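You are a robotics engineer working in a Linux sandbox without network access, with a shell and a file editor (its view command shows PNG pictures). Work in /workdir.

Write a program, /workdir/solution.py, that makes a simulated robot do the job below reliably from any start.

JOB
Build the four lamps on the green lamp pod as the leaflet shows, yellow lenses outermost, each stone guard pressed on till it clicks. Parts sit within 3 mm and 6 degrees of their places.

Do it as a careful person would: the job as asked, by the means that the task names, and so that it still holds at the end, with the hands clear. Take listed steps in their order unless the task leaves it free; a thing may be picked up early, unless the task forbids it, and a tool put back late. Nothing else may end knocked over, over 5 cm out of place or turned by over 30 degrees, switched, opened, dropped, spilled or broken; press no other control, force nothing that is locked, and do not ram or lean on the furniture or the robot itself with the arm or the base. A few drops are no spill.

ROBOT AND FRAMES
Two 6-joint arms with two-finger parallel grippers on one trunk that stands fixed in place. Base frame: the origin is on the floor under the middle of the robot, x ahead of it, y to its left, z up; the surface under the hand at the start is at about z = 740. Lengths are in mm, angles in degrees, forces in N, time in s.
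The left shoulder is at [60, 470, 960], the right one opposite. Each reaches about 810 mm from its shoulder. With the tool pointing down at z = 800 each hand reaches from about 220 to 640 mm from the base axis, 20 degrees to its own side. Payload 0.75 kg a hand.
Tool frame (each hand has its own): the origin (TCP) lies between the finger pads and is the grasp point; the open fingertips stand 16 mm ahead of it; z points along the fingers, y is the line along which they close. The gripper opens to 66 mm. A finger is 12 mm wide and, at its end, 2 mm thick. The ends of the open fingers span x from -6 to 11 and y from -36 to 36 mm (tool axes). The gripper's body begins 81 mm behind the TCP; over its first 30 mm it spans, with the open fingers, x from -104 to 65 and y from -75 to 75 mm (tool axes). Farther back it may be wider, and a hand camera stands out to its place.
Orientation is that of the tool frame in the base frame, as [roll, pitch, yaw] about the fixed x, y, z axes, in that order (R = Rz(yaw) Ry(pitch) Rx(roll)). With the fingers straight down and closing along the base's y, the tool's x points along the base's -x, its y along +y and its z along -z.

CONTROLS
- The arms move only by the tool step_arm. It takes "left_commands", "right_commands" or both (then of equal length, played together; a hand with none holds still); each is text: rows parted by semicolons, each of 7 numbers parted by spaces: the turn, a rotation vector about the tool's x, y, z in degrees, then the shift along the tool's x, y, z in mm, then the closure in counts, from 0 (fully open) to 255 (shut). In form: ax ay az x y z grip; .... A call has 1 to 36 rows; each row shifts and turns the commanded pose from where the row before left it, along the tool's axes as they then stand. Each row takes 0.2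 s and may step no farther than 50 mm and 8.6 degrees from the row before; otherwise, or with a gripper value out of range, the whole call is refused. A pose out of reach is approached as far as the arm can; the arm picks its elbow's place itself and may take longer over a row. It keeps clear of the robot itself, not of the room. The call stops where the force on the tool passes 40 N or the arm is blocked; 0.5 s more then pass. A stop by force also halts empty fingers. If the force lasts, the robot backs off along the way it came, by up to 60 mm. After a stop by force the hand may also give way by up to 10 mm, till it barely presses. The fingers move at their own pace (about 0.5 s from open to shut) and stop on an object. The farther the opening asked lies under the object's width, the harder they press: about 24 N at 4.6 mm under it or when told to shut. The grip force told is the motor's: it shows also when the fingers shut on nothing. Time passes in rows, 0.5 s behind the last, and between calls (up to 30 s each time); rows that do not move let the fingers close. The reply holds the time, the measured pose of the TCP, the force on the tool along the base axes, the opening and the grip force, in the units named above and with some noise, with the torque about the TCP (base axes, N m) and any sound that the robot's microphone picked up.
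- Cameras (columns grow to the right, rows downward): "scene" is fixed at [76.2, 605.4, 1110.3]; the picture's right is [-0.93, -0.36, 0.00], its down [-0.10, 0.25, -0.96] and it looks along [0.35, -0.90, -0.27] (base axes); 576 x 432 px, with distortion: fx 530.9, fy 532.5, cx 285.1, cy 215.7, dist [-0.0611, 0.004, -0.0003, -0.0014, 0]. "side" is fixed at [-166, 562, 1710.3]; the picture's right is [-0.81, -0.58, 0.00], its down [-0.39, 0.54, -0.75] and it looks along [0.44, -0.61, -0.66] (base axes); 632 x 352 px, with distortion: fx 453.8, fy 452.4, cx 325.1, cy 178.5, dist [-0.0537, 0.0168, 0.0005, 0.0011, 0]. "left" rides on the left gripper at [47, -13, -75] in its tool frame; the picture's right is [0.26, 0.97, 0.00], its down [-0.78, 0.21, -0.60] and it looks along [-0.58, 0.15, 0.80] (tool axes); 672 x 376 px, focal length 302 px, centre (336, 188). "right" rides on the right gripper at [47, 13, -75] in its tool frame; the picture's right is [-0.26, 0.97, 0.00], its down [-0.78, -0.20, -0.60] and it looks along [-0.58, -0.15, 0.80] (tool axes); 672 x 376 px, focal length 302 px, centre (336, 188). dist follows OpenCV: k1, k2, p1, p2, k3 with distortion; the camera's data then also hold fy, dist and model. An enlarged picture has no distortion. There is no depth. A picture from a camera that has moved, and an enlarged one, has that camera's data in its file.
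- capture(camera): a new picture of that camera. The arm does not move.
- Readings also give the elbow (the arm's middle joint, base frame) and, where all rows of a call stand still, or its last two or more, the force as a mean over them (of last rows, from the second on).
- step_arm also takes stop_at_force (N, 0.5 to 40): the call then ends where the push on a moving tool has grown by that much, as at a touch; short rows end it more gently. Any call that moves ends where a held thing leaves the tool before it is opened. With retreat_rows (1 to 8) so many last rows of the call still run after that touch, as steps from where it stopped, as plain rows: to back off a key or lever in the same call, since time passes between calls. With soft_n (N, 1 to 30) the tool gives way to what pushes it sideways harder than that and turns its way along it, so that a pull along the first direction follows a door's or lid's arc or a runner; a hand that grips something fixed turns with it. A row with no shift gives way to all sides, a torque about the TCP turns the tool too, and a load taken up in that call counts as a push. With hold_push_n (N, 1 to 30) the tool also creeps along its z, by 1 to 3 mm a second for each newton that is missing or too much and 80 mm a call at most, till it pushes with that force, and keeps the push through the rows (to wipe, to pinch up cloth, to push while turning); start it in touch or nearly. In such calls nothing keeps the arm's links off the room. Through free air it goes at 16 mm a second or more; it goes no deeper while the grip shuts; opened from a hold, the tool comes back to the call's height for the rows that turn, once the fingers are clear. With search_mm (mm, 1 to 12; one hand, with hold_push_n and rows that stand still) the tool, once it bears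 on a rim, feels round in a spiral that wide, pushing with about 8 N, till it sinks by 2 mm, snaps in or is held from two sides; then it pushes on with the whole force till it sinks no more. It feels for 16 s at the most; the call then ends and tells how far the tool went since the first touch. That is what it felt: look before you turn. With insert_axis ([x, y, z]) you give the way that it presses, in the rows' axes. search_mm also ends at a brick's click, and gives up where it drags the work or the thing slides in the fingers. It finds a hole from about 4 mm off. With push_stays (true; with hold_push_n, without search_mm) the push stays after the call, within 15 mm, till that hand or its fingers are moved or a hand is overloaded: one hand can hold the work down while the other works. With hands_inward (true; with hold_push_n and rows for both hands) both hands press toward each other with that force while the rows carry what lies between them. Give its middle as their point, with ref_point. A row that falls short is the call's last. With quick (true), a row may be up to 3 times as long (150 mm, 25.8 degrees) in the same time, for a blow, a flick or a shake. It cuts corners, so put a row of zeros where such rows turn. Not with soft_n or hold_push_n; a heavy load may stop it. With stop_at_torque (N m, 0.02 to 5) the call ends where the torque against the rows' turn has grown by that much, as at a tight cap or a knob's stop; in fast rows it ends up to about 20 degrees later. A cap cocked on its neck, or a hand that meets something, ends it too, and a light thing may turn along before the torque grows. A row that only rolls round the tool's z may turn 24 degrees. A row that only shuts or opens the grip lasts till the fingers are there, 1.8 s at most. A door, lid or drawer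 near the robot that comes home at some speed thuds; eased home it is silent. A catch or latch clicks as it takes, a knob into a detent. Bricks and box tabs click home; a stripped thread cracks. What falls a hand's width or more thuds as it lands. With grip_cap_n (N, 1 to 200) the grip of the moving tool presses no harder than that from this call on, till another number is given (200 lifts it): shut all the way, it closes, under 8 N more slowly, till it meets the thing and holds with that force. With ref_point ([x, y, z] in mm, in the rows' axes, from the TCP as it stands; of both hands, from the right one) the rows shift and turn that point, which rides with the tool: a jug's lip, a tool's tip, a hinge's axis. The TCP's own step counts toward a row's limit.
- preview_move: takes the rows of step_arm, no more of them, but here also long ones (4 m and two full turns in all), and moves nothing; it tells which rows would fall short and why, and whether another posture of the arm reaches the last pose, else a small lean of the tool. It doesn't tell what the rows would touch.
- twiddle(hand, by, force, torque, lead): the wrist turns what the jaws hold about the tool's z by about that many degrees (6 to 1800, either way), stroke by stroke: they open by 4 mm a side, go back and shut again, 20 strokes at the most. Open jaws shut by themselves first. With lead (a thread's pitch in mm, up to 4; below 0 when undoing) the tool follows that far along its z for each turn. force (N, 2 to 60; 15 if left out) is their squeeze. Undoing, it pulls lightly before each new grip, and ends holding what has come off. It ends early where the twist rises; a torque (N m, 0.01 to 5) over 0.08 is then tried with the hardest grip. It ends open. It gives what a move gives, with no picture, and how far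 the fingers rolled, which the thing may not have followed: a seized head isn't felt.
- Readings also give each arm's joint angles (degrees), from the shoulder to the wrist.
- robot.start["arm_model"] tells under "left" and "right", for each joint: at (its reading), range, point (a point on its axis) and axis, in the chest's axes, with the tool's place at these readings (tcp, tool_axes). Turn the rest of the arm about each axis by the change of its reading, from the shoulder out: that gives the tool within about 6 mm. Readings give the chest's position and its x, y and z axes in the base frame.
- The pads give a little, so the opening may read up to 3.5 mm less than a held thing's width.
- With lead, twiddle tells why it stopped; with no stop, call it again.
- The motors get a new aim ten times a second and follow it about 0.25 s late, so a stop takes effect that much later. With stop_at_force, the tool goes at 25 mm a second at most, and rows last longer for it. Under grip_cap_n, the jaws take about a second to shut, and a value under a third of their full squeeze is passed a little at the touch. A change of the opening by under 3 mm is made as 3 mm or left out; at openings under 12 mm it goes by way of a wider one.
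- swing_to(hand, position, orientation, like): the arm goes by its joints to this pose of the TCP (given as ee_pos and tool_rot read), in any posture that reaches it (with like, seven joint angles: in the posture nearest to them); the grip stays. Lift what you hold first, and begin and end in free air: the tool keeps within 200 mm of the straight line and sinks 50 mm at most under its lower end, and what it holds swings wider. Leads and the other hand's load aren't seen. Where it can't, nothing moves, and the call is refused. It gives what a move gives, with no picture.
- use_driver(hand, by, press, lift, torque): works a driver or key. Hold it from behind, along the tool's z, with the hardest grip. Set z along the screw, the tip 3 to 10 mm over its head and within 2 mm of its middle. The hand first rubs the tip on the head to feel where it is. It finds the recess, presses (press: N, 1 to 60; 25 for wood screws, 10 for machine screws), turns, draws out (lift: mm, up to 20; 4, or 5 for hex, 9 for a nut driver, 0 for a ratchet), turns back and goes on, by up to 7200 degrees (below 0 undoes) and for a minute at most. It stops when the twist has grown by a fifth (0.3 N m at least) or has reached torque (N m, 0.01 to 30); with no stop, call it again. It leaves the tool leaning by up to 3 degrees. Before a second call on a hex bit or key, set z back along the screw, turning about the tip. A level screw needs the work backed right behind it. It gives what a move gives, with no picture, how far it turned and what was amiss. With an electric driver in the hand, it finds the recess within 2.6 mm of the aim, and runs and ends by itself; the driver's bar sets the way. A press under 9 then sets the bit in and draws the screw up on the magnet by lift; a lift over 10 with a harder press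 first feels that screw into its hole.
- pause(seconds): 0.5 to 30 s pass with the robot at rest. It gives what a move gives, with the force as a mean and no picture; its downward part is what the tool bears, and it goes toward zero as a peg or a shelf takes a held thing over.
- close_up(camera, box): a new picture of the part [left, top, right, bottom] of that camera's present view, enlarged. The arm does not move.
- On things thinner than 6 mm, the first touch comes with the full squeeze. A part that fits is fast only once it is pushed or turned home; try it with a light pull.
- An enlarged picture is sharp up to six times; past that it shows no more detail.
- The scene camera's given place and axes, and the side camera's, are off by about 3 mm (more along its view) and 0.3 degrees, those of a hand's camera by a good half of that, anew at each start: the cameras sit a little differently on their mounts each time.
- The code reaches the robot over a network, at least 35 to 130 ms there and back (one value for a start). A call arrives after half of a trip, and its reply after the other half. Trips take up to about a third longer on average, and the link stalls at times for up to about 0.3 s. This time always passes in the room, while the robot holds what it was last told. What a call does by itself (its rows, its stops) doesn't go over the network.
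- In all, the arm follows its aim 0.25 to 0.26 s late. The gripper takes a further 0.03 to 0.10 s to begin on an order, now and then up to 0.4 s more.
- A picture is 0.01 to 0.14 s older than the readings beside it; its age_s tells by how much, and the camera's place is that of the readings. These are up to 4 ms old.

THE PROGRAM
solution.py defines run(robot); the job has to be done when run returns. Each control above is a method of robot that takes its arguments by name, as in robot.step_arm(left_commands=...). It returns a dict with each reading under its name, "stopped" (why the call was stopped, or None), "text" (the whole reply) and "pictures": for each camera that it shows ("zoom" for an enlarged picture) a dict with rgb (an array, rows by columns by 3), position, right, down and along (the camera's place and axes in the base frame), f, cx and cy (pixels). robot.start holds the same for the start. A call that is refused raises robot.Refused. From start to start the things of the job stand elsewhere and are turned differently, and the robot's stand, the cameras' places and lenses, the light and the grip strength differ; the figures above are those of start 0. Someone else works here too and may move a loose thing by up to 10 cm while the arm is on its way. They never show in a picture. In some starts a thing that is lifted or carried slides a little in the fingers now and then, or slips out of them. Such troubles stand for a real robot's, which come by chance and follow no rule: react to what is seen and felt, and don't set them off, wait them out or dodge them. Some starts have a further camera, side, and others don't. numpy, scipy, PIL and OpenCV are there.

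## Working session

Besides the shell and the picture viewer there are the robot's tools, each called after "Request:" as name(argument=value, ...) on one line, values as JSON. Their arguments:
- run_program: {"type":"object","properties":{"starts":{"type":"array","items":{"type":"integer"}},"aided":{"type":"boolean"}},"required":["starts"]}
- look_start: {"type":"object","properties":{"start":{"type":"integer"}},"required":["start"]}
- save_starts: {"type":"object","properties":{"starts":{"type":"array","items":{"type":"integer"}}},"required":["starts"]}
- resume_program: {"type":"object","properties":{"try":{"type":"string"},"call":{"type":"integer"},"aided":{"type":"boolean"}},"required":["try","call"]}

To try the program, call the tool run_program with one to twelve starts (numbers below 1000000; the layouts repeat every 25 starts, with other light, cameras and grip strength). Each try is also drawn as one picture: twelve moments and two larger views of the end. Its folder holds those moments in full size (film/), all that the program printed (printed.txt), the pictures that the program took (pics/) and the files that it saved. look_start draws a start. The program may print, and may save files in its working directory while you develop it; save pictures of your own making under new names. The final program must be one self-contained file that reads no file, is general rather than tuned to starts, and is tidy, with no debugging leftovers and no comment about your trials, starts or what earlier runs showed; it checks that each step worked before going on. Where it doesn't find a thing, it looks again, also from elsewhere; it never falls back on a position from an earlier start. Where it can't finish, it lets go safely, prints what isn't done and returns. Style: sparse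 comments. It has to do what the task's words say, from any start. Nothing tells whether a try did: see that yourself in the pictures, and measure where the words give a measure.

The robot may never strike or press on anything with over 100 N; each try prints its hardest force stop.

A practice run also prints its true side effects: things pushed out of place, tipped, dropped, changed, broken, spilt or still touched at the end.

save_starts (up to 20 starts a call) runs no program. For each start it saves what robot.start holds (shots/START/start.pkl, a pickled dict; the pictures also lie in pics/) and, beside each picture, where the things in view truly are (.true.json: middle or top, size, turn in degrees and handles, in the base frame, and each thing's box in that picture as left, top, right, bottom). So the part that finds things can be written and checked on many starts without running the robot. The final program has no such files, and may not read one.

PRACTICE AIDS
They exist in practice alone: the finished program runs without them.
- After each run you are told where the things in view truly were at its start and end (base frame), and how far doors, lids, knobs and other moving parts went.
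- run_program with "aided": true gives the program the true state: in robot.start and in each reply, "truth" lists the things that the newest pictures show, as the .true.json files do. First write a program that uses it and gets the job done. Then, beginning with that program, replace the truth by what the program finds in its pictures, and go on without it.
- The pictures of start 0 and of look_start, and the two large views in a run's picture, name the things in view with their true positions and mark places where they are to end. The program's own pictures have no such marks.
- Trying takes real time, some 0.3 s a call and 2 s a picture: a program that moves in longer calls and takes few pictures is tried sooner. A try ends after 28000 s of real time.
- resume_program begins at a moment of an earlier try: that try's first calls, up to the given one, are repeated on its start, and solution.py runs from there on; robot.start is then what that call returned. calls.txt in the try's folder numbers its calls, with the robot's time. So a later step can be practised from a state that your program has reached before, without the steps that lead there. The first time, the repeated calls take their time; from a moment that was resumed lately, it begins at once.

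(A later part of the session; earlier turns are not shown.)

```bash
cd /workdir && ls && wc -l dev/*.py && cat dev/e_job.py
```

```text
build.sh
dev
old
pics
runs
shots
solution.py
start0
tmp
   120 dev/a_geo.py
    53 dev/arm1.py
   378 dev/b_vis.py
    33 dev/base0.py
   269 dev/c_arm.py
   102 dev/d_map.py
   105 dev/dbg.py
    84 dev/e0.py
   100 dev/e1.py
    36 dev/e2.py
    70 dev/e3.py
    12 dev/e4.py
    14 dev/e5.py
    98 dev/e6.py
   117 dev/e7.py
   116 dev/e8.py
    45 dev/e9.py
   755 dev/e_job.py
    39 dev/inject.py
    24 dev/kin.py
    34 dev/x1.py
    37 dev/x2.py
     2 dev/x3.py
    24 dev/x4.py
    57 dev/x5.py
    12 dev/x6.py
    21 dev/x7.py
    13 dev/x8.py
    10 dev/x9.py
  2780 total


STEPS = [['reflector'] * 4, ['yellow', 'white', 'white', 'yellow'], ['guard'] * 4]
NAMES = {'reflector': 'reflector', 'yellow': 'yellow lens', 'white': 'white lens', 'guard': 'stone guard'}
# The point of the tool that bears on a part, and how far the fingertips stay over the part's base.
PAD = np.array([3, 0, 11.5])
GRIP_HEIGHT = {'reflector': 2, 'yellow': 1.5, 'white': 1.5, 'guard': 8}
# The opening with which the fingertips rest on a part.
REST_WIDTH = {'reflector': 18, 'yellow': 16, 'white': 16, 'guard': 34}
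# A cap comes in slanted, so that its low inner edge hooks on the rim below: the edge's radius and the slant.
HOOK = {'reflector': (0, 0), 'yellow': (15.5, 12), 'white': (15.5, 12), 'guard': (18, 7)}
SLANTED_WAY = np.array([[-11, -3, 10], [-7, -1, 4], [-3.5, 0, -.5], [.3, 0, -4.3]])
LEVEL_WAY = np.array([[-7, -3, 12], [-4, -1.5, 7], [-2.5, -.6, 4], [-1.5, -.3, 1.5], [-.8, -.3, -1]])
DITHER = np.array([[0, 0, 0], [-.9, -.5, 0], [.9, -.5, 0], [0, 1, 0]])
# A part has gone in when it is less than so high over its seat.
ENGAGED = {'reflector': 4.5, 'yellow': 4.2, 'white': 4.2, 'guard': 7}
# The share of a part's outline that has to show.
CLEAR = {'socket': .7, 'reflector': .45, 'yellow': .65, 'white': .65, 'guard': .5}
LEANS = sorted(range(-28, 45, 4), key=lambda lean: abs(lean - 6))
TURNS = (0, 15, -15, 30, -30, 45, -45, 60, -60)
WORST = 12.
RELEASE_LEANS = range(-40, 53, 2)


def grasp_pose(kind, p, azimuth, lean, slant=0):
    R = attitude(0, lean)
    grasp = frame((GRIP_HEIGHT[kind] - (R @ (fingertip(lean) - PAD))[2]) * UP - R @ PAD, R)
    return frame(p, spin(azimuth) @ rot([0, -slant, 0])) @ grasp


def drawn_back(T):
    return T @ frame([0, 0, -55])


def diameter(kind):
    return 2 * SHAPES[kind].radius


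def landing(held, lean):
    """The cost of letting go with this lean. A part is best set upright, else on its side, to be turned on from there."""
    slope = tilt(attitude(0, lean) @ held[:3, :3])
    return slope / 20 if slope < 45 else 3 + abs(slope - 87) / 2 if slope < 95 else 10 + (180 - slope) / 30


class Job:
    def __init__(self, robot):
        self.right, self.left = Arm(robot, 'right'), Arm(robot, 'left')
        self.arm, self.table, self.stations = self.left, None, None
        self.calibrated, self.done, self.last_seen, self.doubts, self.flaws = [], [], {}, [], []
        self.begun, self.clicks_before, self.upsets = None, 0, 0

    # Moving about

    def use(self, arm):
        if arm is not self.arm:
            # The second arm is calibrated on the pod, which may have slid by now.
            if self.calibrated and arm not in self.calibrated:
                self.locate_pod()
            self.travel(self.arm.home)
            self.arm = arm
        if arm not in self.calibrated:
            self.calibrate()
            self.calibrated.append(arm)

    def travel(self, goal):
        """Go to a pose, no higher on the way than the things on the table ask."""
        arm = self.arm
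        if goal is None:
            raise Upset('there is no place to look from')
        if not arm.in_step:
            arm.get_in_step()
        start, end = arm.pose, arm.joints_for(goal)
        cloud = hand_cloud(max(arm.width, 66 * (1 - arm.grip / 255)))
        if arm.kind:
            cloud = np.vstack([cloud, apply(arm.held, SHAPES[arm.kind].cloud[::4])])
        shares = np.linspace(0, 1, 2 + int(max(norm((goal - start)[:3, 3]) / 25, abs(end - arm.q).max() / 6)))
        heights = start[2, 3] + shares * (goal - start)[2, 3]

        def room(q):
            X = apply(arm.true_pose(q), cloud)
            return min(self.table.clearance(X), X[:, 2].min() - TABLE - 20) if self.table else np.inf

        needs = np.minimum(min(16, room(end) - 2), room(arm.q) - 2 + 30 * np.arange(len(shares)))
        for level in np.arange(heights.min(), 1100, 10):
            way = [arm.at_height(arm.q + s * (end - arm.q), max(level, z)) for s, z in zip(shares, heights)]
            if all(room(q) >= need for q, need in zip(way, needs)):
                break
        else:
            raise Upset('there is no free way for the hand')
        way = [q for q, before in zip(way + [end], [arm.q] + way) if abs(q - before).max() > .05]
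        if way:
            before = ([arm.q] + way)[-2]
            arm.follow(way[:-1] + [before + s * (end - before) for s in (.5, .8, .95, 1)], hold=2)

    def vantage(self, target, distance, turn, lean):
        """A pose within reach that shows the target about as asked, or None."""
        arm, table = self.arm, self.table
        for k in range(11):
            T = arm.viewpoint(target, distance + 25 * k, arm.azimuth(target) + arm.sign * turn * (1 - k / 10), lean + 2 * k, 21)
            sight = np.linspace(apply(T, arm.mount[:3, 3]), target, 30)
            if arm.margin(T) > 4 and table.clearance(apply(T, hand_cloud(66))) > 20 and table.room_at(sight[sight[:, 2] > TABLE + 65]).all():
                return T

    def views_of(self, target, distance, span):
        """Pictures from three sides, each about so many mm high."""
        arm, views = self.arm, []
        arm.set_grip(66)
        for turn, lean in ((-45, 20), (30, 20), (0, -10)):
            with suppress(Upset):
                self.travel(self.vantage(target, distance, turn, lean))
                views.append(arm.look(target, 1.25 * norm(apply(arm.pose, arm.mount[:3, 3]) - target) / span))
        return views

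    # Finding the pod and the parts

    def spot_pod(self):
        """Look down from several places till the pod shows. Returns the view and the fit."""
        arm = self.arm
        arm.set_grip(66)
        for x, y, azimuth, lean in ((300, -200, 15, -8), (380, -200, 15, 0), (300, -300, 15, -8), (330, -100, 0, 0), (400, -280, 40, 10), (280, -380, 50, 0)):
            if arm is self.left:
                y, azimuth, lean = y + 330, azimuth - 55, lean + 15
            T = frame([x, y, 1050], attitude(azimuth, lean))
            if arm.margin(T) < 3:
                continue
            self.travel(T)
            if not arm.sights and not arm.measure_mount():
                continue
            guess, wood = find_pod(arm.look())
            if guess is not None:
                view, fit = self.see_pod(guess, 18, 4)
                if fit:
                    arm.wood = wood
                    return view, fit
        raise Upset('the lamp pod was not found')

    def see_pod(self, guess, reach, turn):
        """A view of the pod and its fit, which is None if the pod does not show well."""
        arm, model = self.arm, Pod(self.table.tops if self.table else ['socket'] * 4)
        view = arm.look(guess[:3, 3], norm(apply(arm.pose, arm.mount[:3, 3]) - guess[:3, 3]) / 170)
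        steps = grid((reach, 1.2), (reach, 1.2), (0, 1), (0, 1), (0, 1), (turn, 1.5))
        # A pose that is off by one lamp also fits fairly well.
        starts = [inv(view.pose) @ guess @ frame([0, off, 0]) for off in (0, -27, 27, -54, 54)]
        fit = max((view.match(model, T, steps, [10, 10, 10, 3, 3, 3]) for T in starts), key=lambda fit: fit.cover * fit.seen)
        return view, fit if fit.cover > .5 - .035 * model.tops.count('guard') and fit.seen > .6 else None

    def calibrate(self):
        """Learn the arm's errors from views of the pod. The first arm also sets where the pod is."""
        arm, first = self.arm, not self.calibrated
        arm.sights = []
        view, fit = self.spot_pod()
        pod = frame([*fit.p[:2], POD_TOP], spin(heading(fit.world))) if first else self.table.pod
        pod = arm.calibrate(view, fit, pod, first)
        if first:
            self.table = Table(pod)
        for distance, turn, lean in ((260, -45, 15), (230, -10, 10), (240, 20, 20), (170, 5, 32), (170, -25, 20), (300, -5, -5)):
            with suppress(Upset):
                self.travel(self.vantage(pod[:3, 3], distance, turn, lean))
                view, fit = self.see_pod(pod, 18, 0)
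                if fit:
                    pod = self.table.pod = arm.calibrate(view, fit, pod, first)
        if len(arm.sights) < 4:
            raise Upset('the pod did not show from enough sides')
        if first:
            self.table = Table(pod)

    def locate_pod(self):
        self.use(self.right)
        self.right.set_grip(66)
        self.travel(self.vantage(self.table.pod[:3, 3], 230, -10, 10))
        fit = self.see_pod(self.table.pod, 14, 6)[1] or self.spot_pod()[1]
        self.table.pod = frame([*fit.p[:2], POD_TOP], spin(heading(fit.world)))

    def survey(self):
        """Look over the work area, from places that were used least."""
        self.use(self.right)
        arm, table = self.arm, self.table
        arm.set_grip(66)
        cells = table.cells[::4, ::4][table.in_work_area(table.cells[::4, ::4])]
        if self.stations is None:
            poses = [frame([x, table.pod[1, 3] + y, z], attitude(azimuth, lean)) for x in (250, 340, 430) for y in range(-300, 181, 120)
                     for z in (980, 1060) for azimuth in (-15, 15, 50) for lean in (-15, -3, 9)]
            self.stations = [[T, 1.] for T in poses if arm.margin(T) > 4]
        shown = np.array([arm.shows(T, cells) for T, _ in self.stations])
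        wanted = np.ones(len(cells))
        for _ in range(9):
            gains = shown @ wanted
            best = (gains * [weight for _, weight in self.stations]).argmax()
            if gains[best] < 6:
                break
            self.stations[best][1] *= .5
            self.travel(self.stations[best][0])
            table.note(Sorting(arm.look(), arm.wood))
            wanted[shown[best]] = 0
        table.measure_room()

    def hunt(self, kind, near):
        """The pose of a part that has gone astray near a point, however it lies, or None."""
        arm, table, shape = self.right, self.table, SHAPES[kind]
        self.use(arm)
        centre = np.r_[near[:2], TABLE + 20]
        cells = centre + block((-130, 130, 66), (-130, 130, 66), (-14, 26, 11))
        cells = cells[(cells[:, 2] < TABLE + 26) | (norm(table.off_pod(cells), axis=1) < 15)]
        views = self.views_of(centre, 280, 400)
        score = sum(table.strangeness(Sorting(view, arm.wood), kind, cells) for view in views) / max(len(views), 1)
        score = score - norm(cells - centre, axis=1) / 1000 - .3 * (table.room_at(cells + 60 * UP) < 1)
        for _ in range(3):
            p = cells[score.argmax()]
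            views = self.views_of(p, 165, 105) if score.max() > .15 else []
            if len(views) < 2:
                return None
            T = find_pose(views, shape, p, table.floor)
            if T is not None and all(other != kind or norm(apply(T, shape.middle) - shape.middle - at) > 8 for other, at in table.stands()):
                return T
            score[norm(cells - p, axis=1) < 25] = 0

    # Choosing how to grip

    def best_turn(self, arm, kind, p, lean, but, bound=WORST):
        """The cost and azimuth of the best way to have the part at p in the hand with this lean."""
        placing, best = but in range(4), (np.inf, None)
        cloud = hand_cloud(diameter(kind) + (8 if placing else 14))
        for turn in TURNS:
            cost, azimuth = abs(turn) / (10 if placing else 20), arm.azimuth(p) + turn
            if cost >= min(bound, best[0]):
                break
            T = grasp_pose(kind, p, azimuth, lean, HOOK[kind][1] * placing)
            above = moved(T, 1.5 * arm.run_up(T) + 25 * UP)
            poses = [T, above] if placing else [T, above, drawn_back(T)]
            room = self.table.clearance(np.vstack([apply(pose, cloud) for pose in poses]), but)
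            cost += (max(0, 6 - room) / 4 if placing else max(0, 10 - room) / 3) ** 2
            if cost < min(bound, best[0]):
                margin = min(arm.margin(pose) for pose in poses)
                cost += max(0, 10 - margin) / 3 if margin > .5 else np.inf
                # A part may prove to lie a little farther out.
                if not placing and .5 < margin < 10:
                    cost += 4 * (arm.margin(moved(T, spin(arm.azimuth(p)) @ [12, 0, 0])) < 1)
                if cost < min(bound, best[0]):
                    best = cost, azimuth
        return best

    def best_grip(self, arm, kind, p, but, leans, bound=WORST):
        """The cost, azimuth and lean of the best grip, given what each lean costs."""
        best = np.inf, None, None
        for lean, cost in leans.items():
            if cost < bound:
                more, azimuth = self.best_turn(arm, kind, p, lean, but, bound - cost)
                if azimuth is not None:
                    best = cost + more, azimuth, lean
                    bound = best[0]
        return best

    def stray_grips(self, arm, kind, T):
        """Ways to grip a part that lies anyhow, as cost, arm, the tool's pose, the part's in the tool, and no drag."""
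        middle, axis, cloud = apply(T, SHAPES[kind].middle), T[:3, 2], hand_cloud(diameter(kind) + 12)
        for turn in range(-90, 91, 10):
            for lean in range(-42, 50, 7):
                R = attitude(arm.azimuth(middle) + turn, lean)
                roll = np.degrees(np.arcsin(R[:, 1] @ axis))
                if abs(roll) > 12:
                    continue
                about = np.cross(axis, R[:, 1])
                R = rot(roll * about / norm(about)) @ R
                G = frame(middle - R @ PAD, R)
                G = moved(G, max(0, TABLE + 1.5 - apply(G, cloud)[:, 2].min()) * UP)
                held = inv(G) @ frame(T[:3, 3], np.column_stack([np.cross(R[:, 1], axis), R[:, 1], axis]))
                poses = [G, moved(G, 1.5 * arm.run_up(G) + 25 * UP), drawn_back(G)]
                room = self.table.clearance(np.vstack([apply(pose, cloud) for pose in poses]))
                margin = min(arm.margin(pose) + slack for pose, slack in zip(poses, (0, 0, 7)))
                if margin > .5 and room > -3:
                    cost = abs(roll) / 6 + abs(turn) / 45 + abs(lean) / 30 + (max(0, 9 - room) / 3) ** 2 + max(0, 10 - margin) / 3
                    cost += min(landing(held, lean) for lean in RELEASE_LEANS)
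                    yield cost + 5 * (arm is self.left), arm, G, held, None

    def stray_drags(self, arm, kind, T):
        """Ways to drag a part to a handier place with the fingertips on its top, told like the grips."""
        table, body, cloud = self.table, apply(T, SHAPES[kind].cloud), hand_cloud(REST_WIDTH[kind])
< truncated lines 318-488 >
...     arm = self.arm
        self.travel(moved(T, 1.5 * arm.run_up(T) + 20 * UP))
        arm.settle(moved(T, 6 * UP), tip)
        lag = arm.lag()
        arm.bear([T], tip, push, lag, step=5, hold=2)
        return lag

    def drag(self, T, d):
        arm, tip = self.arm, fingertip(leaning(T))
        lag = self.rest_on(T, tip, 5)
        for share in np.linspace(0, 1, 1 + int(norm(d) / 5))[1:]:
            arm.shift(np.clip(apply(T, tip) + share * d - apply(arm.pose, tip), -12, 12) * [1, 1, 0], step=5, hold=1)
        arm.lift_off(tip, lag)

    # Putting parts on the lamps

    def see_held(self):
        """Measure anew how the part sits in the fingers. Returns the view with the part blanked out."""
        arm, shape = self.arm, SHAPES[self.arm.kind]
        if arm.width < diameter(arm.kind) - 5:
            raise Upset('the %s has slipped out' % NAMES[arm.kind])
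        view, prior, middle = arm.look(apply(arm.pose @ arm.held, 6 * UP), 1.5), inv(arm.mount) @ arm.held, frame(6 * UP)
        fits = {turn: view.match(shape, prior @ middle @ frame(R=rot([0, turn, 0])) @ inv(middle), grid((6, .6), (0, 1), (6, .6)),
                                 [3, .7, 3, .7, 5, .01]) for turn in range(-32, 33, 8)}
        fit = fits[max(fits, key=lambda turn: fits[turn].cover - .1 * (turn != 0))]
        if fit.cover < .4:
            raise Upset('the %s does not sit right in the fingers' % NAMES[arm.kind])
        arm.held = arm.mount @ fit.local
        view.hide(apply(fit.local, shape.cloud), 3)
        return view

    def aim_at(self, k, T):
        """The middle of lamp k on the pod's top, seen from just over the pose T at which the hand will be there."""
        arm, table, below = self.right, self.table, self.table.tops[k]
        self.use(arm)
        arm.set_grip(66)
        seat = table.socket(k) + SEAT[below] * UP
        eye = apply(moved(T, 32 * UP), arm.mount[:3, 3]) - seat
        # Seen along its axis, a reflector shows no rim.
        back = max(0, .52 * eye[2] / norm(eye[:2]) - 1) * (below == 'reflector')
        for more in (0, .3):
            self.travel(moved(T, 32 * UP + (back + more) * eye * [1, 1, 0]))
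            view = arm.look(seat + 6 * UP, 2)
            fit = view.match(SHAPES[below], inv(view.pose) @ frame(seat), grid((12, .5), (12, .5)), [3, 3, .7, .5, .5, .01])
            if fit.cover > CLEAR[below] and fit.seen > .5:
                table.pod[:2, 3] += (fit.p - seat)[:2]
                return fit.p - SEAT[below] * UP
        self.doubt(k)
        raise Upset('lamp %d does not look as it should' % (k + 1))

    def place(self, k, centre, azimuth):
        """Put the held part on lamp k, anew while it lands on top instead of going in. Returns whether it went in."""
        arm, table, kind = self.arm, self.table, self.arm.kind
        radius, slant = HOOK[kind]
        Z, edge, way = spin(azimuth), np.array([-radius, 0, 0]), SLANTED_WAY if slant else LEVEL_WAY
        R, rim = Z @ rot([0, -slant, 0]), Z @ [.5 - radius, 0, RIM[table.tops[k]]]

        def pose(step):
            return frame(centre + rim + Z @ step - R @ edge, R) @ inv(arm.held)

        def come_near():
            for _ in range(3):
                T = pose(way[0])
                if arm.margin(pose(way[-1])) < -2:
                    break
                self.travel(moved(T, 1.5 * arm.run_up(T)))
                arm.glide(T)
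                view = self.see_held()
                if norm(rotvec(T[:3, :3].T @ pose(way[0])[:3, :3])) < 4:
                    fit = view.match(Pod(table.tops), inv(view.pose) @ table.pod, grid((6, .7), (6, .7)), [3, 3, .7, .5, .5, 1])
                    return apply(fit.world, [0, SOCKETS[k], 0]), fit.cover
            raise Upset('the %s has turned in the fingers' % NAMES[kind])

        seen, cover = come_near()
        if cover < .3:
            raise Upset('the pod has been moved')
        offset, went_in = centre - seen, False
        for tries, dither in enumerate(DITHER):
            if tries:
                arm.rise(15)
                centre[:2] = (come_near()[0] + offset)[:2]
            for step in way[1:] + dither:
                arm.shift(np.clip(centre + rim + Z @ step - apply(arm.pose @ arm.held, edge), -6, 6), step=3, hold=1)
            went_in = self.lower(pose(way[-1] + dither)[:3, 3], centre[2] + SEAT[kind], 4 if slant else 1.5) < ENGAGED[kind]
            if went_in:
                break
        self.release(8)
        return went_in

    def lower(self, start, floor, push):
        """Lower the held part along its own axis, leaning on it lightly at the end. Returns how high it stays."""
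        arm, lag, T = self.arm, self.arm.lag(), self.arm.pose
        point, axis = apply(arm.held, [0, 0, 5]), (T @ arm.held)[:3, 2]
        T = moved(T, np.clip(start - T[:3, 3], -.5, .5) * [1, 1, 0])
        first = height = (T @ arm.held)[2, 3] - floor
        stalled = 0
        while height > .3 and stalled < 2:
            force = push if stalled or height < 4.5 else 0
            arm.bear([moved(T, (max(height - 3.5, 0) - first) * axis)], point, force, lag, step=3, hold=1)
            before, height = height, (arm.pose @ arm.held)[2, 3] - floor
            stalled = stalled + 1 + (force >= 4) if before - height < .5 else 0
        return height

    def go_over(self, k):
        self.travel(self.vantage(self.table.socket(k) + 10 * UP, 150, 0, 16))

    def check(self, k, kind, went_in):
        """Look whether the part sits right on lamp k."""
        arm, table, shape = self.arm, self.table, SHAPES[kind]
        seat = table.socket(k) + SEAT[kind] * UP
        self.go_over(k)
        view = arm.look(seat + 8 * UP, 2)
        prior = inv(view.pose) @ frame(seat, spin(arm.azimuth(seat)))
        level = view.match(shape, prior, grid((12, .5), (12, .5)), [3, 3, .8, .6, .6, .01])
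        free = view.match(shape, prior @ frame(3 * UP), grid((9, 1.5), (9, 1.5), (6, 3), (20, 10), (20, 10)), [3, 3, 3, 8, 8, .01])
        askew = free.cover > max(level.cover + .1, CLEAR[kind]) and (free.p[2] > seat[2] + 2.5 or tilt(free.world) > 6)
        if askew or not went_in or level.cover < CLEAR[kind] - .15:
            raise Upset('the %s does not sit right' % NAMES[kind])
        table.tops[k] = kind
        table.pod[:2, 3] += (level.p - seat)[:2]

    def press(self, top, width, pushes, turn=0, ready=lambda: True):
        """Rest the fingertips on a point and turn about it. Then, if ready, push harder and harder till there is a click."""
        arm, clicks = self.arm, self.arm.clicks

        def pose(lean, share):
            R = attitude(arm.azimuth(top) + share * turn, lean)
            return frame(top - R @ fingertip(lean), R)

        lean = max(range(4, 49, 2), key=lambda lean: min(arm.margin(pose(lean, -.5)), arm.margin(pose(lean, .5)), 12) - lean / 20)
        way, tip = [pose(lean, share) for share in np.linspace(-.5, .5, 1 + int(np.ceil(abs(turn))))], fingertip(lean)
        arm.set_grip(width)
        lag = self.rest_on(way[0], tip, pushes[0])
        if turn:
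            swing = arm.joints_for(way[-1])[0] - arm.joints_for(way[0])[0]
            lag[0] += arm.FRICTION[0] * (np.clip(swing / .1, -1, 1) - arm.sense[0])
            arm.bear(way, tip, pushes[0], lag, hold=2)
        pressing = ready()
        for push in pushes[1:]:
            if pressing and arm.clicks == clicks:
                arm.bear(way[-1:], tip, push, lag, step=5, hold=2)
        arm.lift_off(tip, lag)
        return pressing

    def see_bars(self, k):
        """The top of the guard on lamp k, and the turn, if it shows, that would set one of its bars along the pod."""
        seat = self.table.socket(k) + UP
        view = self.arm.look(seat + 12 * UP, 1.8)
        fit = view.match(SHAPES['guard'], inv(view.pose) @ frame(seat), grid((8, .7), (8, .7), (4, 1)), [3, 3, 2, 1, 1, .01])
        bar = view.bar_heading(fit.local)
        if bar is None:
            return seat + 20 * UP, None
        return np.r_[fit.p[:2], POD_TOP + 21], (heading(self.table.pod) - bar) % 60 - 30

    def press_home(self, k):
        """Turn the guard on lamp k the way the leaflet shows it, and press it on till it clicks."""

        def ready():
            left, hand = self.see_bars(k)[1], self.right.pose
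            on_rim = apply(hand, fingertip(leaning(hand)))[2] > top[2] - 1.5
            return tries > 5 or on_rim and (abs(turn) < 2.5 if left is None else abs(left) < 3)

        self.locate_pod()
        pressed = False
        for tries in range(8):
            self.go_over(k)
            top, turn = self.see_bars(k)
            if self.right.clicks > self.clicks_before:
                if turn is None or abs(turn) > 6:
                    self.flaws.append('lining up the bars of the stone guard on lamp %d from the right' % (k + 1))
                return
            if pressed or turn is None:
                break
            pressed = self.press(top, REST_WIDTH['guard'], (5, 10, 15, 20, 25, 30, 34), turn * (abs(turn) > 1.5), ready)
        self.table.tops[k] = STEPS[1][k]
        raise Upset('the stone guard has not clicked')

    def todo(self):
        return [(k, kinds[k]) for kinds in STEPS for k in (3, 2, 1, 0) if (k, kinds[k]) not in self.done]

    def put_on_next(self):
        table, arm, (k, kind) = self.table, self.right, self.todo()[0]
        if k == 3 and self.done:
            self.locate_pod()
        if table.tops[k] != kind:
            part, lean, azimuth, azimuth_there = self.choose(kind, k)
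            centre = self.aim_at(k, grasp_pose(kind, table.socket(k) + SEAT[kind] * UP, azimuth_there, lean, HOOK[kind][1]))
            self.begun, self.clicks_before = (k, kind), arm.clicks
            self.pick(part, azimuth, lean)
            self.check(k, kind, self.place(k, centre, azimuth_there))
        if kind == 'guard':
            self.press_home(k)
        self.done.append((k, kind))
        self.begun = None

    # Upsets

    def doubt(self, k):
        """If lamp k looks wrong once more, count its last part as astray."""
        step = k, self.table.tops[k]
        if step in self.doubts and step in self.done:
            self.done.remove(step)
            self.table.tops[k] = 'socket' if step[1] == 'reflector' else 'reflector'
            self.begun, self.last_seen[step[1]] = step, self.table.socket(k)
        self.doubts.append(step)

    def lacking(self):
        """The kinds of which fewer parts are accounted for than the job has."""
        known = [kind for _, kind in self.done] + [part.kind for part in self.table.parts]
        if self.begun and self.table.tops[self.begun[0]] == self.begun[1]:
            known.append(self.begun[1])
        return [kind for kind in NAMES if known.count(kind) < sum(STEPS, []).count(kind)]

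    def recover(self, kind, near):
        """Find a stray part and see to it that it sits on the lamp in hand or stands free. Returns whether it was found."""
        table, shape, nudged = self.table, SHAPES[kind], False
        for _ in range(6):
            T = self.hunt(kind, near)
            if T is None:
                return False
            self.last_seen[kind] = p = T[:3, 3]
            k = self.begun[0] if self.begun and self.begun[1] == kind and table.tops[self.begun[0]] != kind else None
            offset = p - table.socket(k) - SEAT[kind] * UP if k is not None else np.full(3, np.inf)
            over_lamp = norm(offset[:2]) < 5 and tilt(T) < 15
            if over_lamp and (offset[2] < ENGAGED[kind] if kind == 'guard' else offset[2] < 2.5 and tilt(T) < 6):
                table.tops[k] = kind
                table.pod[:2, 3] += offset[:2]
                return True
            if tilt(T) < 5 and p[2] < TABLE + 5:
                table.parts.append(Part(kind, np.r_[p[:2], TABLE]))
                return True
            if over_lamp and not nudged:
                self.press(apply(T, shape.height * UP), REST_WIDTH[kind] * (kind == 'guard'), (2, 4))
                nudged = True
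            else:
                self.rescue(kind, T)
            near = self.last_seen[kind]
        raise Upset('the %s could not be set upright' % NAMES[kind])

    def let_go(self):
        """Set down whatever the hand holds, and get it clear."""
        arm = self.arm
        if arm.kind:
            self.last_seen[arm.kind] = (arm.pose @ arm.held)[:3, 3]
            arm.send([], hold=3)
        if arm.kind and arm.width > diameter(arm.kind) - 5:
            arm.rise(30)
            return self.put_aside()
        arm.kind = arm.held = None
        if arm.pose[2, 3] < TABLE + 100:
            arm.open_to(max(arm.width + 6, 45))
            arm.rise(45)

    def take_stock(self):
        """Find the pod and every part: first where one was seen last, then all over the work area."""
        self.let_go()
        self.locate_pod()
        found = [self.recover(kind, self.last_seen[kind]) for kind in self.lacking() if kind in self.last_seen]
        if not any(found) or self.lacking():
            known = [part.p for part in self.table.parts]
            self.survey()
            for part in self.table.parts[:]:
                if part.kind in self.last_seen and all(norm(part.p - p) > 15 for p in known):
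                    self.table.parts.remove(part)
                    self.recover(part.kind, part.p)
        for x, y in ((-30, 0), (-30, -230), (-30, 230), (-220, 0), (-220, -230), (-220, 230)):
            for kind in self.lacking():
                self.recover(kind, self.table.pod[:3, 3] + [x, y, 0])

    def attempt(self, action):
        """Do a step, taking stock and trying anew after each upset. Returns whether it got done."""
        for tries in range(min(8, 30 - self.upsets)):
            try:
                if tries:
                    self.take_stock()
                action()
                return True
            except (Upset, ValueError, cv2.error) as trouble:
                print('Upset:', trouble)
                self.upsets += 1
        return False

    def build(self):
        going = self.attempt(self.survey)
        if going and self.lacking():
            going = self.attempt(self.take_stock)
        while going and self.todo():
            going = self.attempt(self.put_on_next)
        return going and self.attempt(self.locate_pod)

    def withdraw(self):
        for _ in range(3):
            with suppress(Upset):
                self.let_go()
                self.travel(self.arm.home)
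                return True
        return False


def run(robot):
    job = Job(robot)
    built, clear = job.build(), job.withdraw()
    undone = job.flaws + ['the %s on lamp %d from the right' % (NAMES[kind], k + 1) for k, kind in job.todo()]
    if not built and not job.todo():
        undone.append('the last look over the finished pod')
    if not clear:
        undone.append('taking the hand clear')
    print('Not done: %s.' % '; '.join(undone) if undone else 'All four lamps are built, and each stone guard has clicked.')
```

```bash
cd /workdir && sed -n 236,425p dev/e_job.py
```

```text
                if not placing and .5 < margin < 10:
                    cost += 4 * (arm.margin(moved(T, spin(arm.azimuth(p)) @ [12, 0, 0])) < 1)
                if cost < min(bound, best[0]):
                    best = cost, azimuth
        return best

    def best_grip(self, arm, kind, p, but, leans, bound=WORST):
        """The cost, azimuth and lean of the best grip, given what each lean costs."""
        best = np.inf, None, None
        for lean, cost in leans.items():
            if cost < bound:
                more, azimuth = self.best_turn(arm, kind, p, lean, but, bound - cost)
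                if azimuth is not None:
                    best = cost + more, azimuth, lean
                    bound = best[0]
        return best

    def stray_grips(self, arm, kind, T):
        """Ways to grip a part that lies anyhow, as cost, arm, the tool's pose, the part's in the tool, and no drag."""
        middle, axis, cloud = apply(T, SHAPES[kind].middle), T[:3, 2], hand_cloud(diameter(kind) + 12)
        for turn in range(-90, 91, 10):
            for lean in range(-42, 50, 7):
                R = attitude(arm.azimuth(middle) + turn, lean)
                roll = np.degrees(np.arcsin(R[:, 1] @ axis))
                if abs(roll) > 12:
                    continue
                about = np.cross(axis, R[:, 1])
                R = rot(roll * about / norm(about)) @ R
                G = frame(middle - R @ PAD, R)
                G = moved(G, max(0, TABLE + 1.5 - apply(G, cloud)[:, 2].min()) * UP)
                held = inv(G) @ frame(T[:3, 3], np.column_stack([np.cross(R[:, 1], axis), R[:, 1], axis]))
                poses = [G, moved(G, 1.5 * arm.run_up(G) + 25 * UP), drawn_back(G)]
                room = self.table.clearance(np.vstack([apply(pose, cloud) for pose in poses]))
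                margin = min(arm.margin(pose) + slack for pose, slack in zip(poses, (0, 0, 7)))
                if margin > .5 and room > -3:
                    cost = abs(roll) / 6 + abs(turn) / 45 + abs(lean) / 30 + (max(0, 9 - room) / 3) ** 2 + max(0, 10 - margin) / 3
                    cost += min(landing(held, lean) for lean in RELEASE_LEANS)
                    yield cost + 5 * (arm is self.left), arm, G, held, None

    def stray_drags(self, arm, kind, T):
        """Ways to drag a part to a handier place with the fingertips on its top, told like the grips."""
        table, body, cloud = self.table, apply(T, SHAPES[kind].cloud), hand_cloud(REST_WIDTH[kind])
        top = np.r_[body[:, :2].mean(0), body[:, 2].max()] - spin(arm.azimuth(T[:3, 3])) @ [5 * (kind != 'guard'), 0, 0]

        def trouble(d):
            room = table.clearance(body[::8] + d)
            return np.inf if room < min(0, table.clearance(body[::8])) else norm((top + d - arm.shoulder)[:2]) - 2 * min(room, 40)

        drags = []
        for direction in range(0, 360, 20):
            way = [spin(direction) @ [length, 0, 0] for length in range(10, 71, 10)]
            drags += [(trouble(d), d) for d in takewhile(lambda d: trouble(d) < np.inf, way) if trouble(d) < trouble(0) - 15]
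        for lean, turn in product(range(0, 57, 4), TURNS):
            R = attitude(arm.azimuth(top) + turn, lean)
            G = frame(top - R @ fingertip(lean), R)

            def free(*poses):
                return all(table.clearance(apply(pose, cloud)) > 0 and arm.margin(pose) > 1 for pose in poses)

            if free(G, drawn_back(G)):
                for cost, d in sorted(drags, key=lambda drag: drag[0]):
                    if free(moved(G, d), moved(G, d / 2)):
                        yield cost + abs(turn) / 4 + 4 * max(0, 5 - arm.margin(G)), arm, G, inv(G) @ T, d
                        break

    def plan_relay(self, parts, leans, bound):
        """The best way to set one of the parts where the right hand can grip it with one of the leans."""
        best, free = None, [p for p, _ in self.table.free_spots()]
        for part in parts:
            spots = sorted(free, key=lambda p: norm(p - part.p))[::3]
            for arm in (self.right, self.left):
                for lean in LEANS:
                    cost = 3 + abs(lean - 6) / 12 + (arm is self.left)
                    more, azimuth = self.best_turn(arm, part.kind, part.p, lean, part, bound - cost)
                    for spot in spots if azimuth is not None else ():
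                        total = cost + more + norm(spot - part.p) / 200
                        if total + min(leans.values()) >= bound:
                            break
                        if arm.margin(grasp_pose(part.kind, spot, arm.azimuth(spot), lean)) > 4:
                            put, azimuth_there = self.best_turn(arm, part.kind, spot, lean, part, min(bound - total, 2))
                            total += put + self.best_grip(self.right, part.kind, spot, part, leans, bound - total - put)[0]
                            if total < bound:
                                bound, best = total, (arm, part, azimuth, lean, spot, azimuth_there)
        return best

    def choose(self, kind, k):
        """A part for lamp k, moved first if need be, with the hand's lean and its azimuths at the part and the lamp."""
        table, arm = self.table, self.right
        ways = {lean: self.best_turn(arm, kind, table.socket(k) + SEAT[kind] * UP, lean, k) for lean in LEANS}
        leans = {lean: way[0] + abs(lean - 6) / 12 for lean, way in ways.items() if way[1] is not None}
        if not leans:
            raise Upset('the lamp is out of reach')
        leans = {lean: cost - min(leans.values()) for lean, cost in sorted(leans.items(), key=lambda item: item[1])}
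        for _ in range(5):
            parts = [part for part in table.parts if part.kind == kind]
            if not parts:
                break
            grips = [self.best_grip(arm, kind, part.p, part, leans) for part in parts]
            (cost, azimuth, lean), part = min(zip(grips, parts), key=lambda pair: pair[0][0] + 2 * pair[1].misses)
            relay = self.plan_relay(parts, leans, min(cost, 2 * WORST)) if cost > 3.5 else None
            if relay and relay[0] not in self.calibrated:
                self.use(relay[0])
            elif relay:
                helper, part, azimuth, lean, spot, azimuth_there = relay
                self.use(helper)
                self.pick(part, azimuth, lean)
                self.set_down(self.release_pose(spot, azimuth_there, lean))
                table.parts.append(Part(kind, spot))
            elif azimuth is not None:
                return part, lean, azimuth, ways[lean][1]
            else:
                table.parts.remove(part)
                self.last_seen[kind] = part.p
                self.rescue(kind, frame(part.p))
                self.recover(kind, self.last_seen[kind])
        raise Upset('no %s was found within reach' % NAMES[kind])

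    # Handling parts

    def pick(self, part, azimuth, lean):
        arm, kind, shape = self.arm, part.kind, SHAPES[part.kind]
        arm.set_grip(diameter(kind) + 14)
        self.travel(drawn_back(grasp_pose(kind, part.p, azimuth, lean)))
        view = arm.look(part.p + 6 * UP, 1.8)
        fit = view.match(shape, inv(view.pose) @ frame(part.p), grid((18, 1), (18, 1), (6, 3)), [10, 10, 5, 1, 1, .01])
        part.misses += 1
        self.last_seen[kind] = part.p
        amber = Sorting(view, arm.wood).kind_at(fit.world) == 'yellow'
        if fit.cover < CLEAR[kind] or amber != (kind == 'yellow'):
            self.table.parts.remove(part)
            raise Upset('the %s is not where it was' % NAMES[kind])
        self.grasp(kind, grasp_pose(kind, fit.p, azimuth, lean), frame(fit.p, spin(azimuth)))
        self.table.parts.remove(part)
        arm.rise(30)

    def grasp(self, kind, goal, T):
        """Close the fingers, at the goal, on the part at pose T."""
        arm = self.arm
        if arm.margin(goal) < -1:
            raise Upset('the %s is too far for this grip' % NAMES[kind])
        hover = (apply(T, SHAPES[kind].cloud)[:, 2].max() + 6 - apply(goal, fingertip(leaning(goal)))[2]) * UP
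        arm.settle(moved(goal, hover))
        for share in (.4, 0):
            arm.shift((goal[:3, 3] + share * hover - arm.pose[:3, 3]) * [.5, .5, 1], step=6, hold=1)
        arm.open_to(0)
        if not -4 < arm.width - diameter(kind) < 2:
            raise Upset('the grip on the %s missed' % NAMES[kind])
        arm.kind, arm.held = kind, inv(arm.pose) @ T
        arm.held[1, 3] = 0

    def release(self, wider):
        arm = self.arm
        self.last_seen[arm.kind] = (arm.pose @ arm.held)[:3, 3]
        arm.open_to(diameter(arm.kind) + wider)
        arm.kind = arm.held = None
        arm.rise(45)

    def release_pose(self, spot, azimuth, lean):
        """The tool's lowest pose with the held part over the spot."""
        arm, R = self.arm, attitude(azimuth, lean)
        T, cloud = frame(spot - R @ PAD, R), hand_cloud(diameter(arm.kind) + 14)
        part, hand = apply(T @ arm.held, SHAPES[arm.kind].cloud)[:, 2], apply(T, cloud)[:, 2] - np.where(cloud[:, 2] < 0, 8, 1)
        return moved(T, (TABLE - min(part.min(), hand.min())) * UP)

    def set_down(self, T):
        arm = self.arm
        self.travel(moved(T, 1.5 * arm.run_up(T) + 20 * UP))
        arm.settle(moved(T, 10 * UP), tolerance=4)
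        for _ in range(2):
            arm.shift((T[2, 3] - 1 - arm.pose[2, 3]) * UP, step=4, hold=2)
        self.release(14)

    def put_aside(self):
        """Set the held part down where there is most room."""
        arm, table, cloud = self.arm, self.table, hand_cloud(55)
        middle = table.pod[:3, 3] * [.6, 1, 1]
        spots = sorted(table.free_spots(), key=lambda spot: norm(spot[0] - middle) / 8 - min(spot[1], 90))
        for lean in sorted(RELEASE_LEANS, key=lambda lean: landing(arm.held, lean)):
            for spot, _ in spots[:60]:
                for turn in (0, 40, -40, 80, -80):
                    T = self.release_pose(spot, arm.azimuth(spot) + turn, lean)
                    if arm.margin(T) > 6 and table.clearance(apply(T, cloud)) > 15:
                        return self.set_down(T)
        raise Upset('there is no room to set the %s down' % NAMES[arm.kind])

    def rescue(self, kind, T):
        """Put aside a part that lies askew, upside down or hemmed in, or drag it closer if no grip reaches it."""
        arms = self.right, self.left
        ways = [way for arm in arms for way in self.stray_grips(arm, kind, T)] or [way for arm in arms for way in self.stray_drags(arm, kind, T)]
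        _, arm, goal, held, drag = min(ways, key=lambda way: way[0], default=(0, self.left, None, None, None))
```

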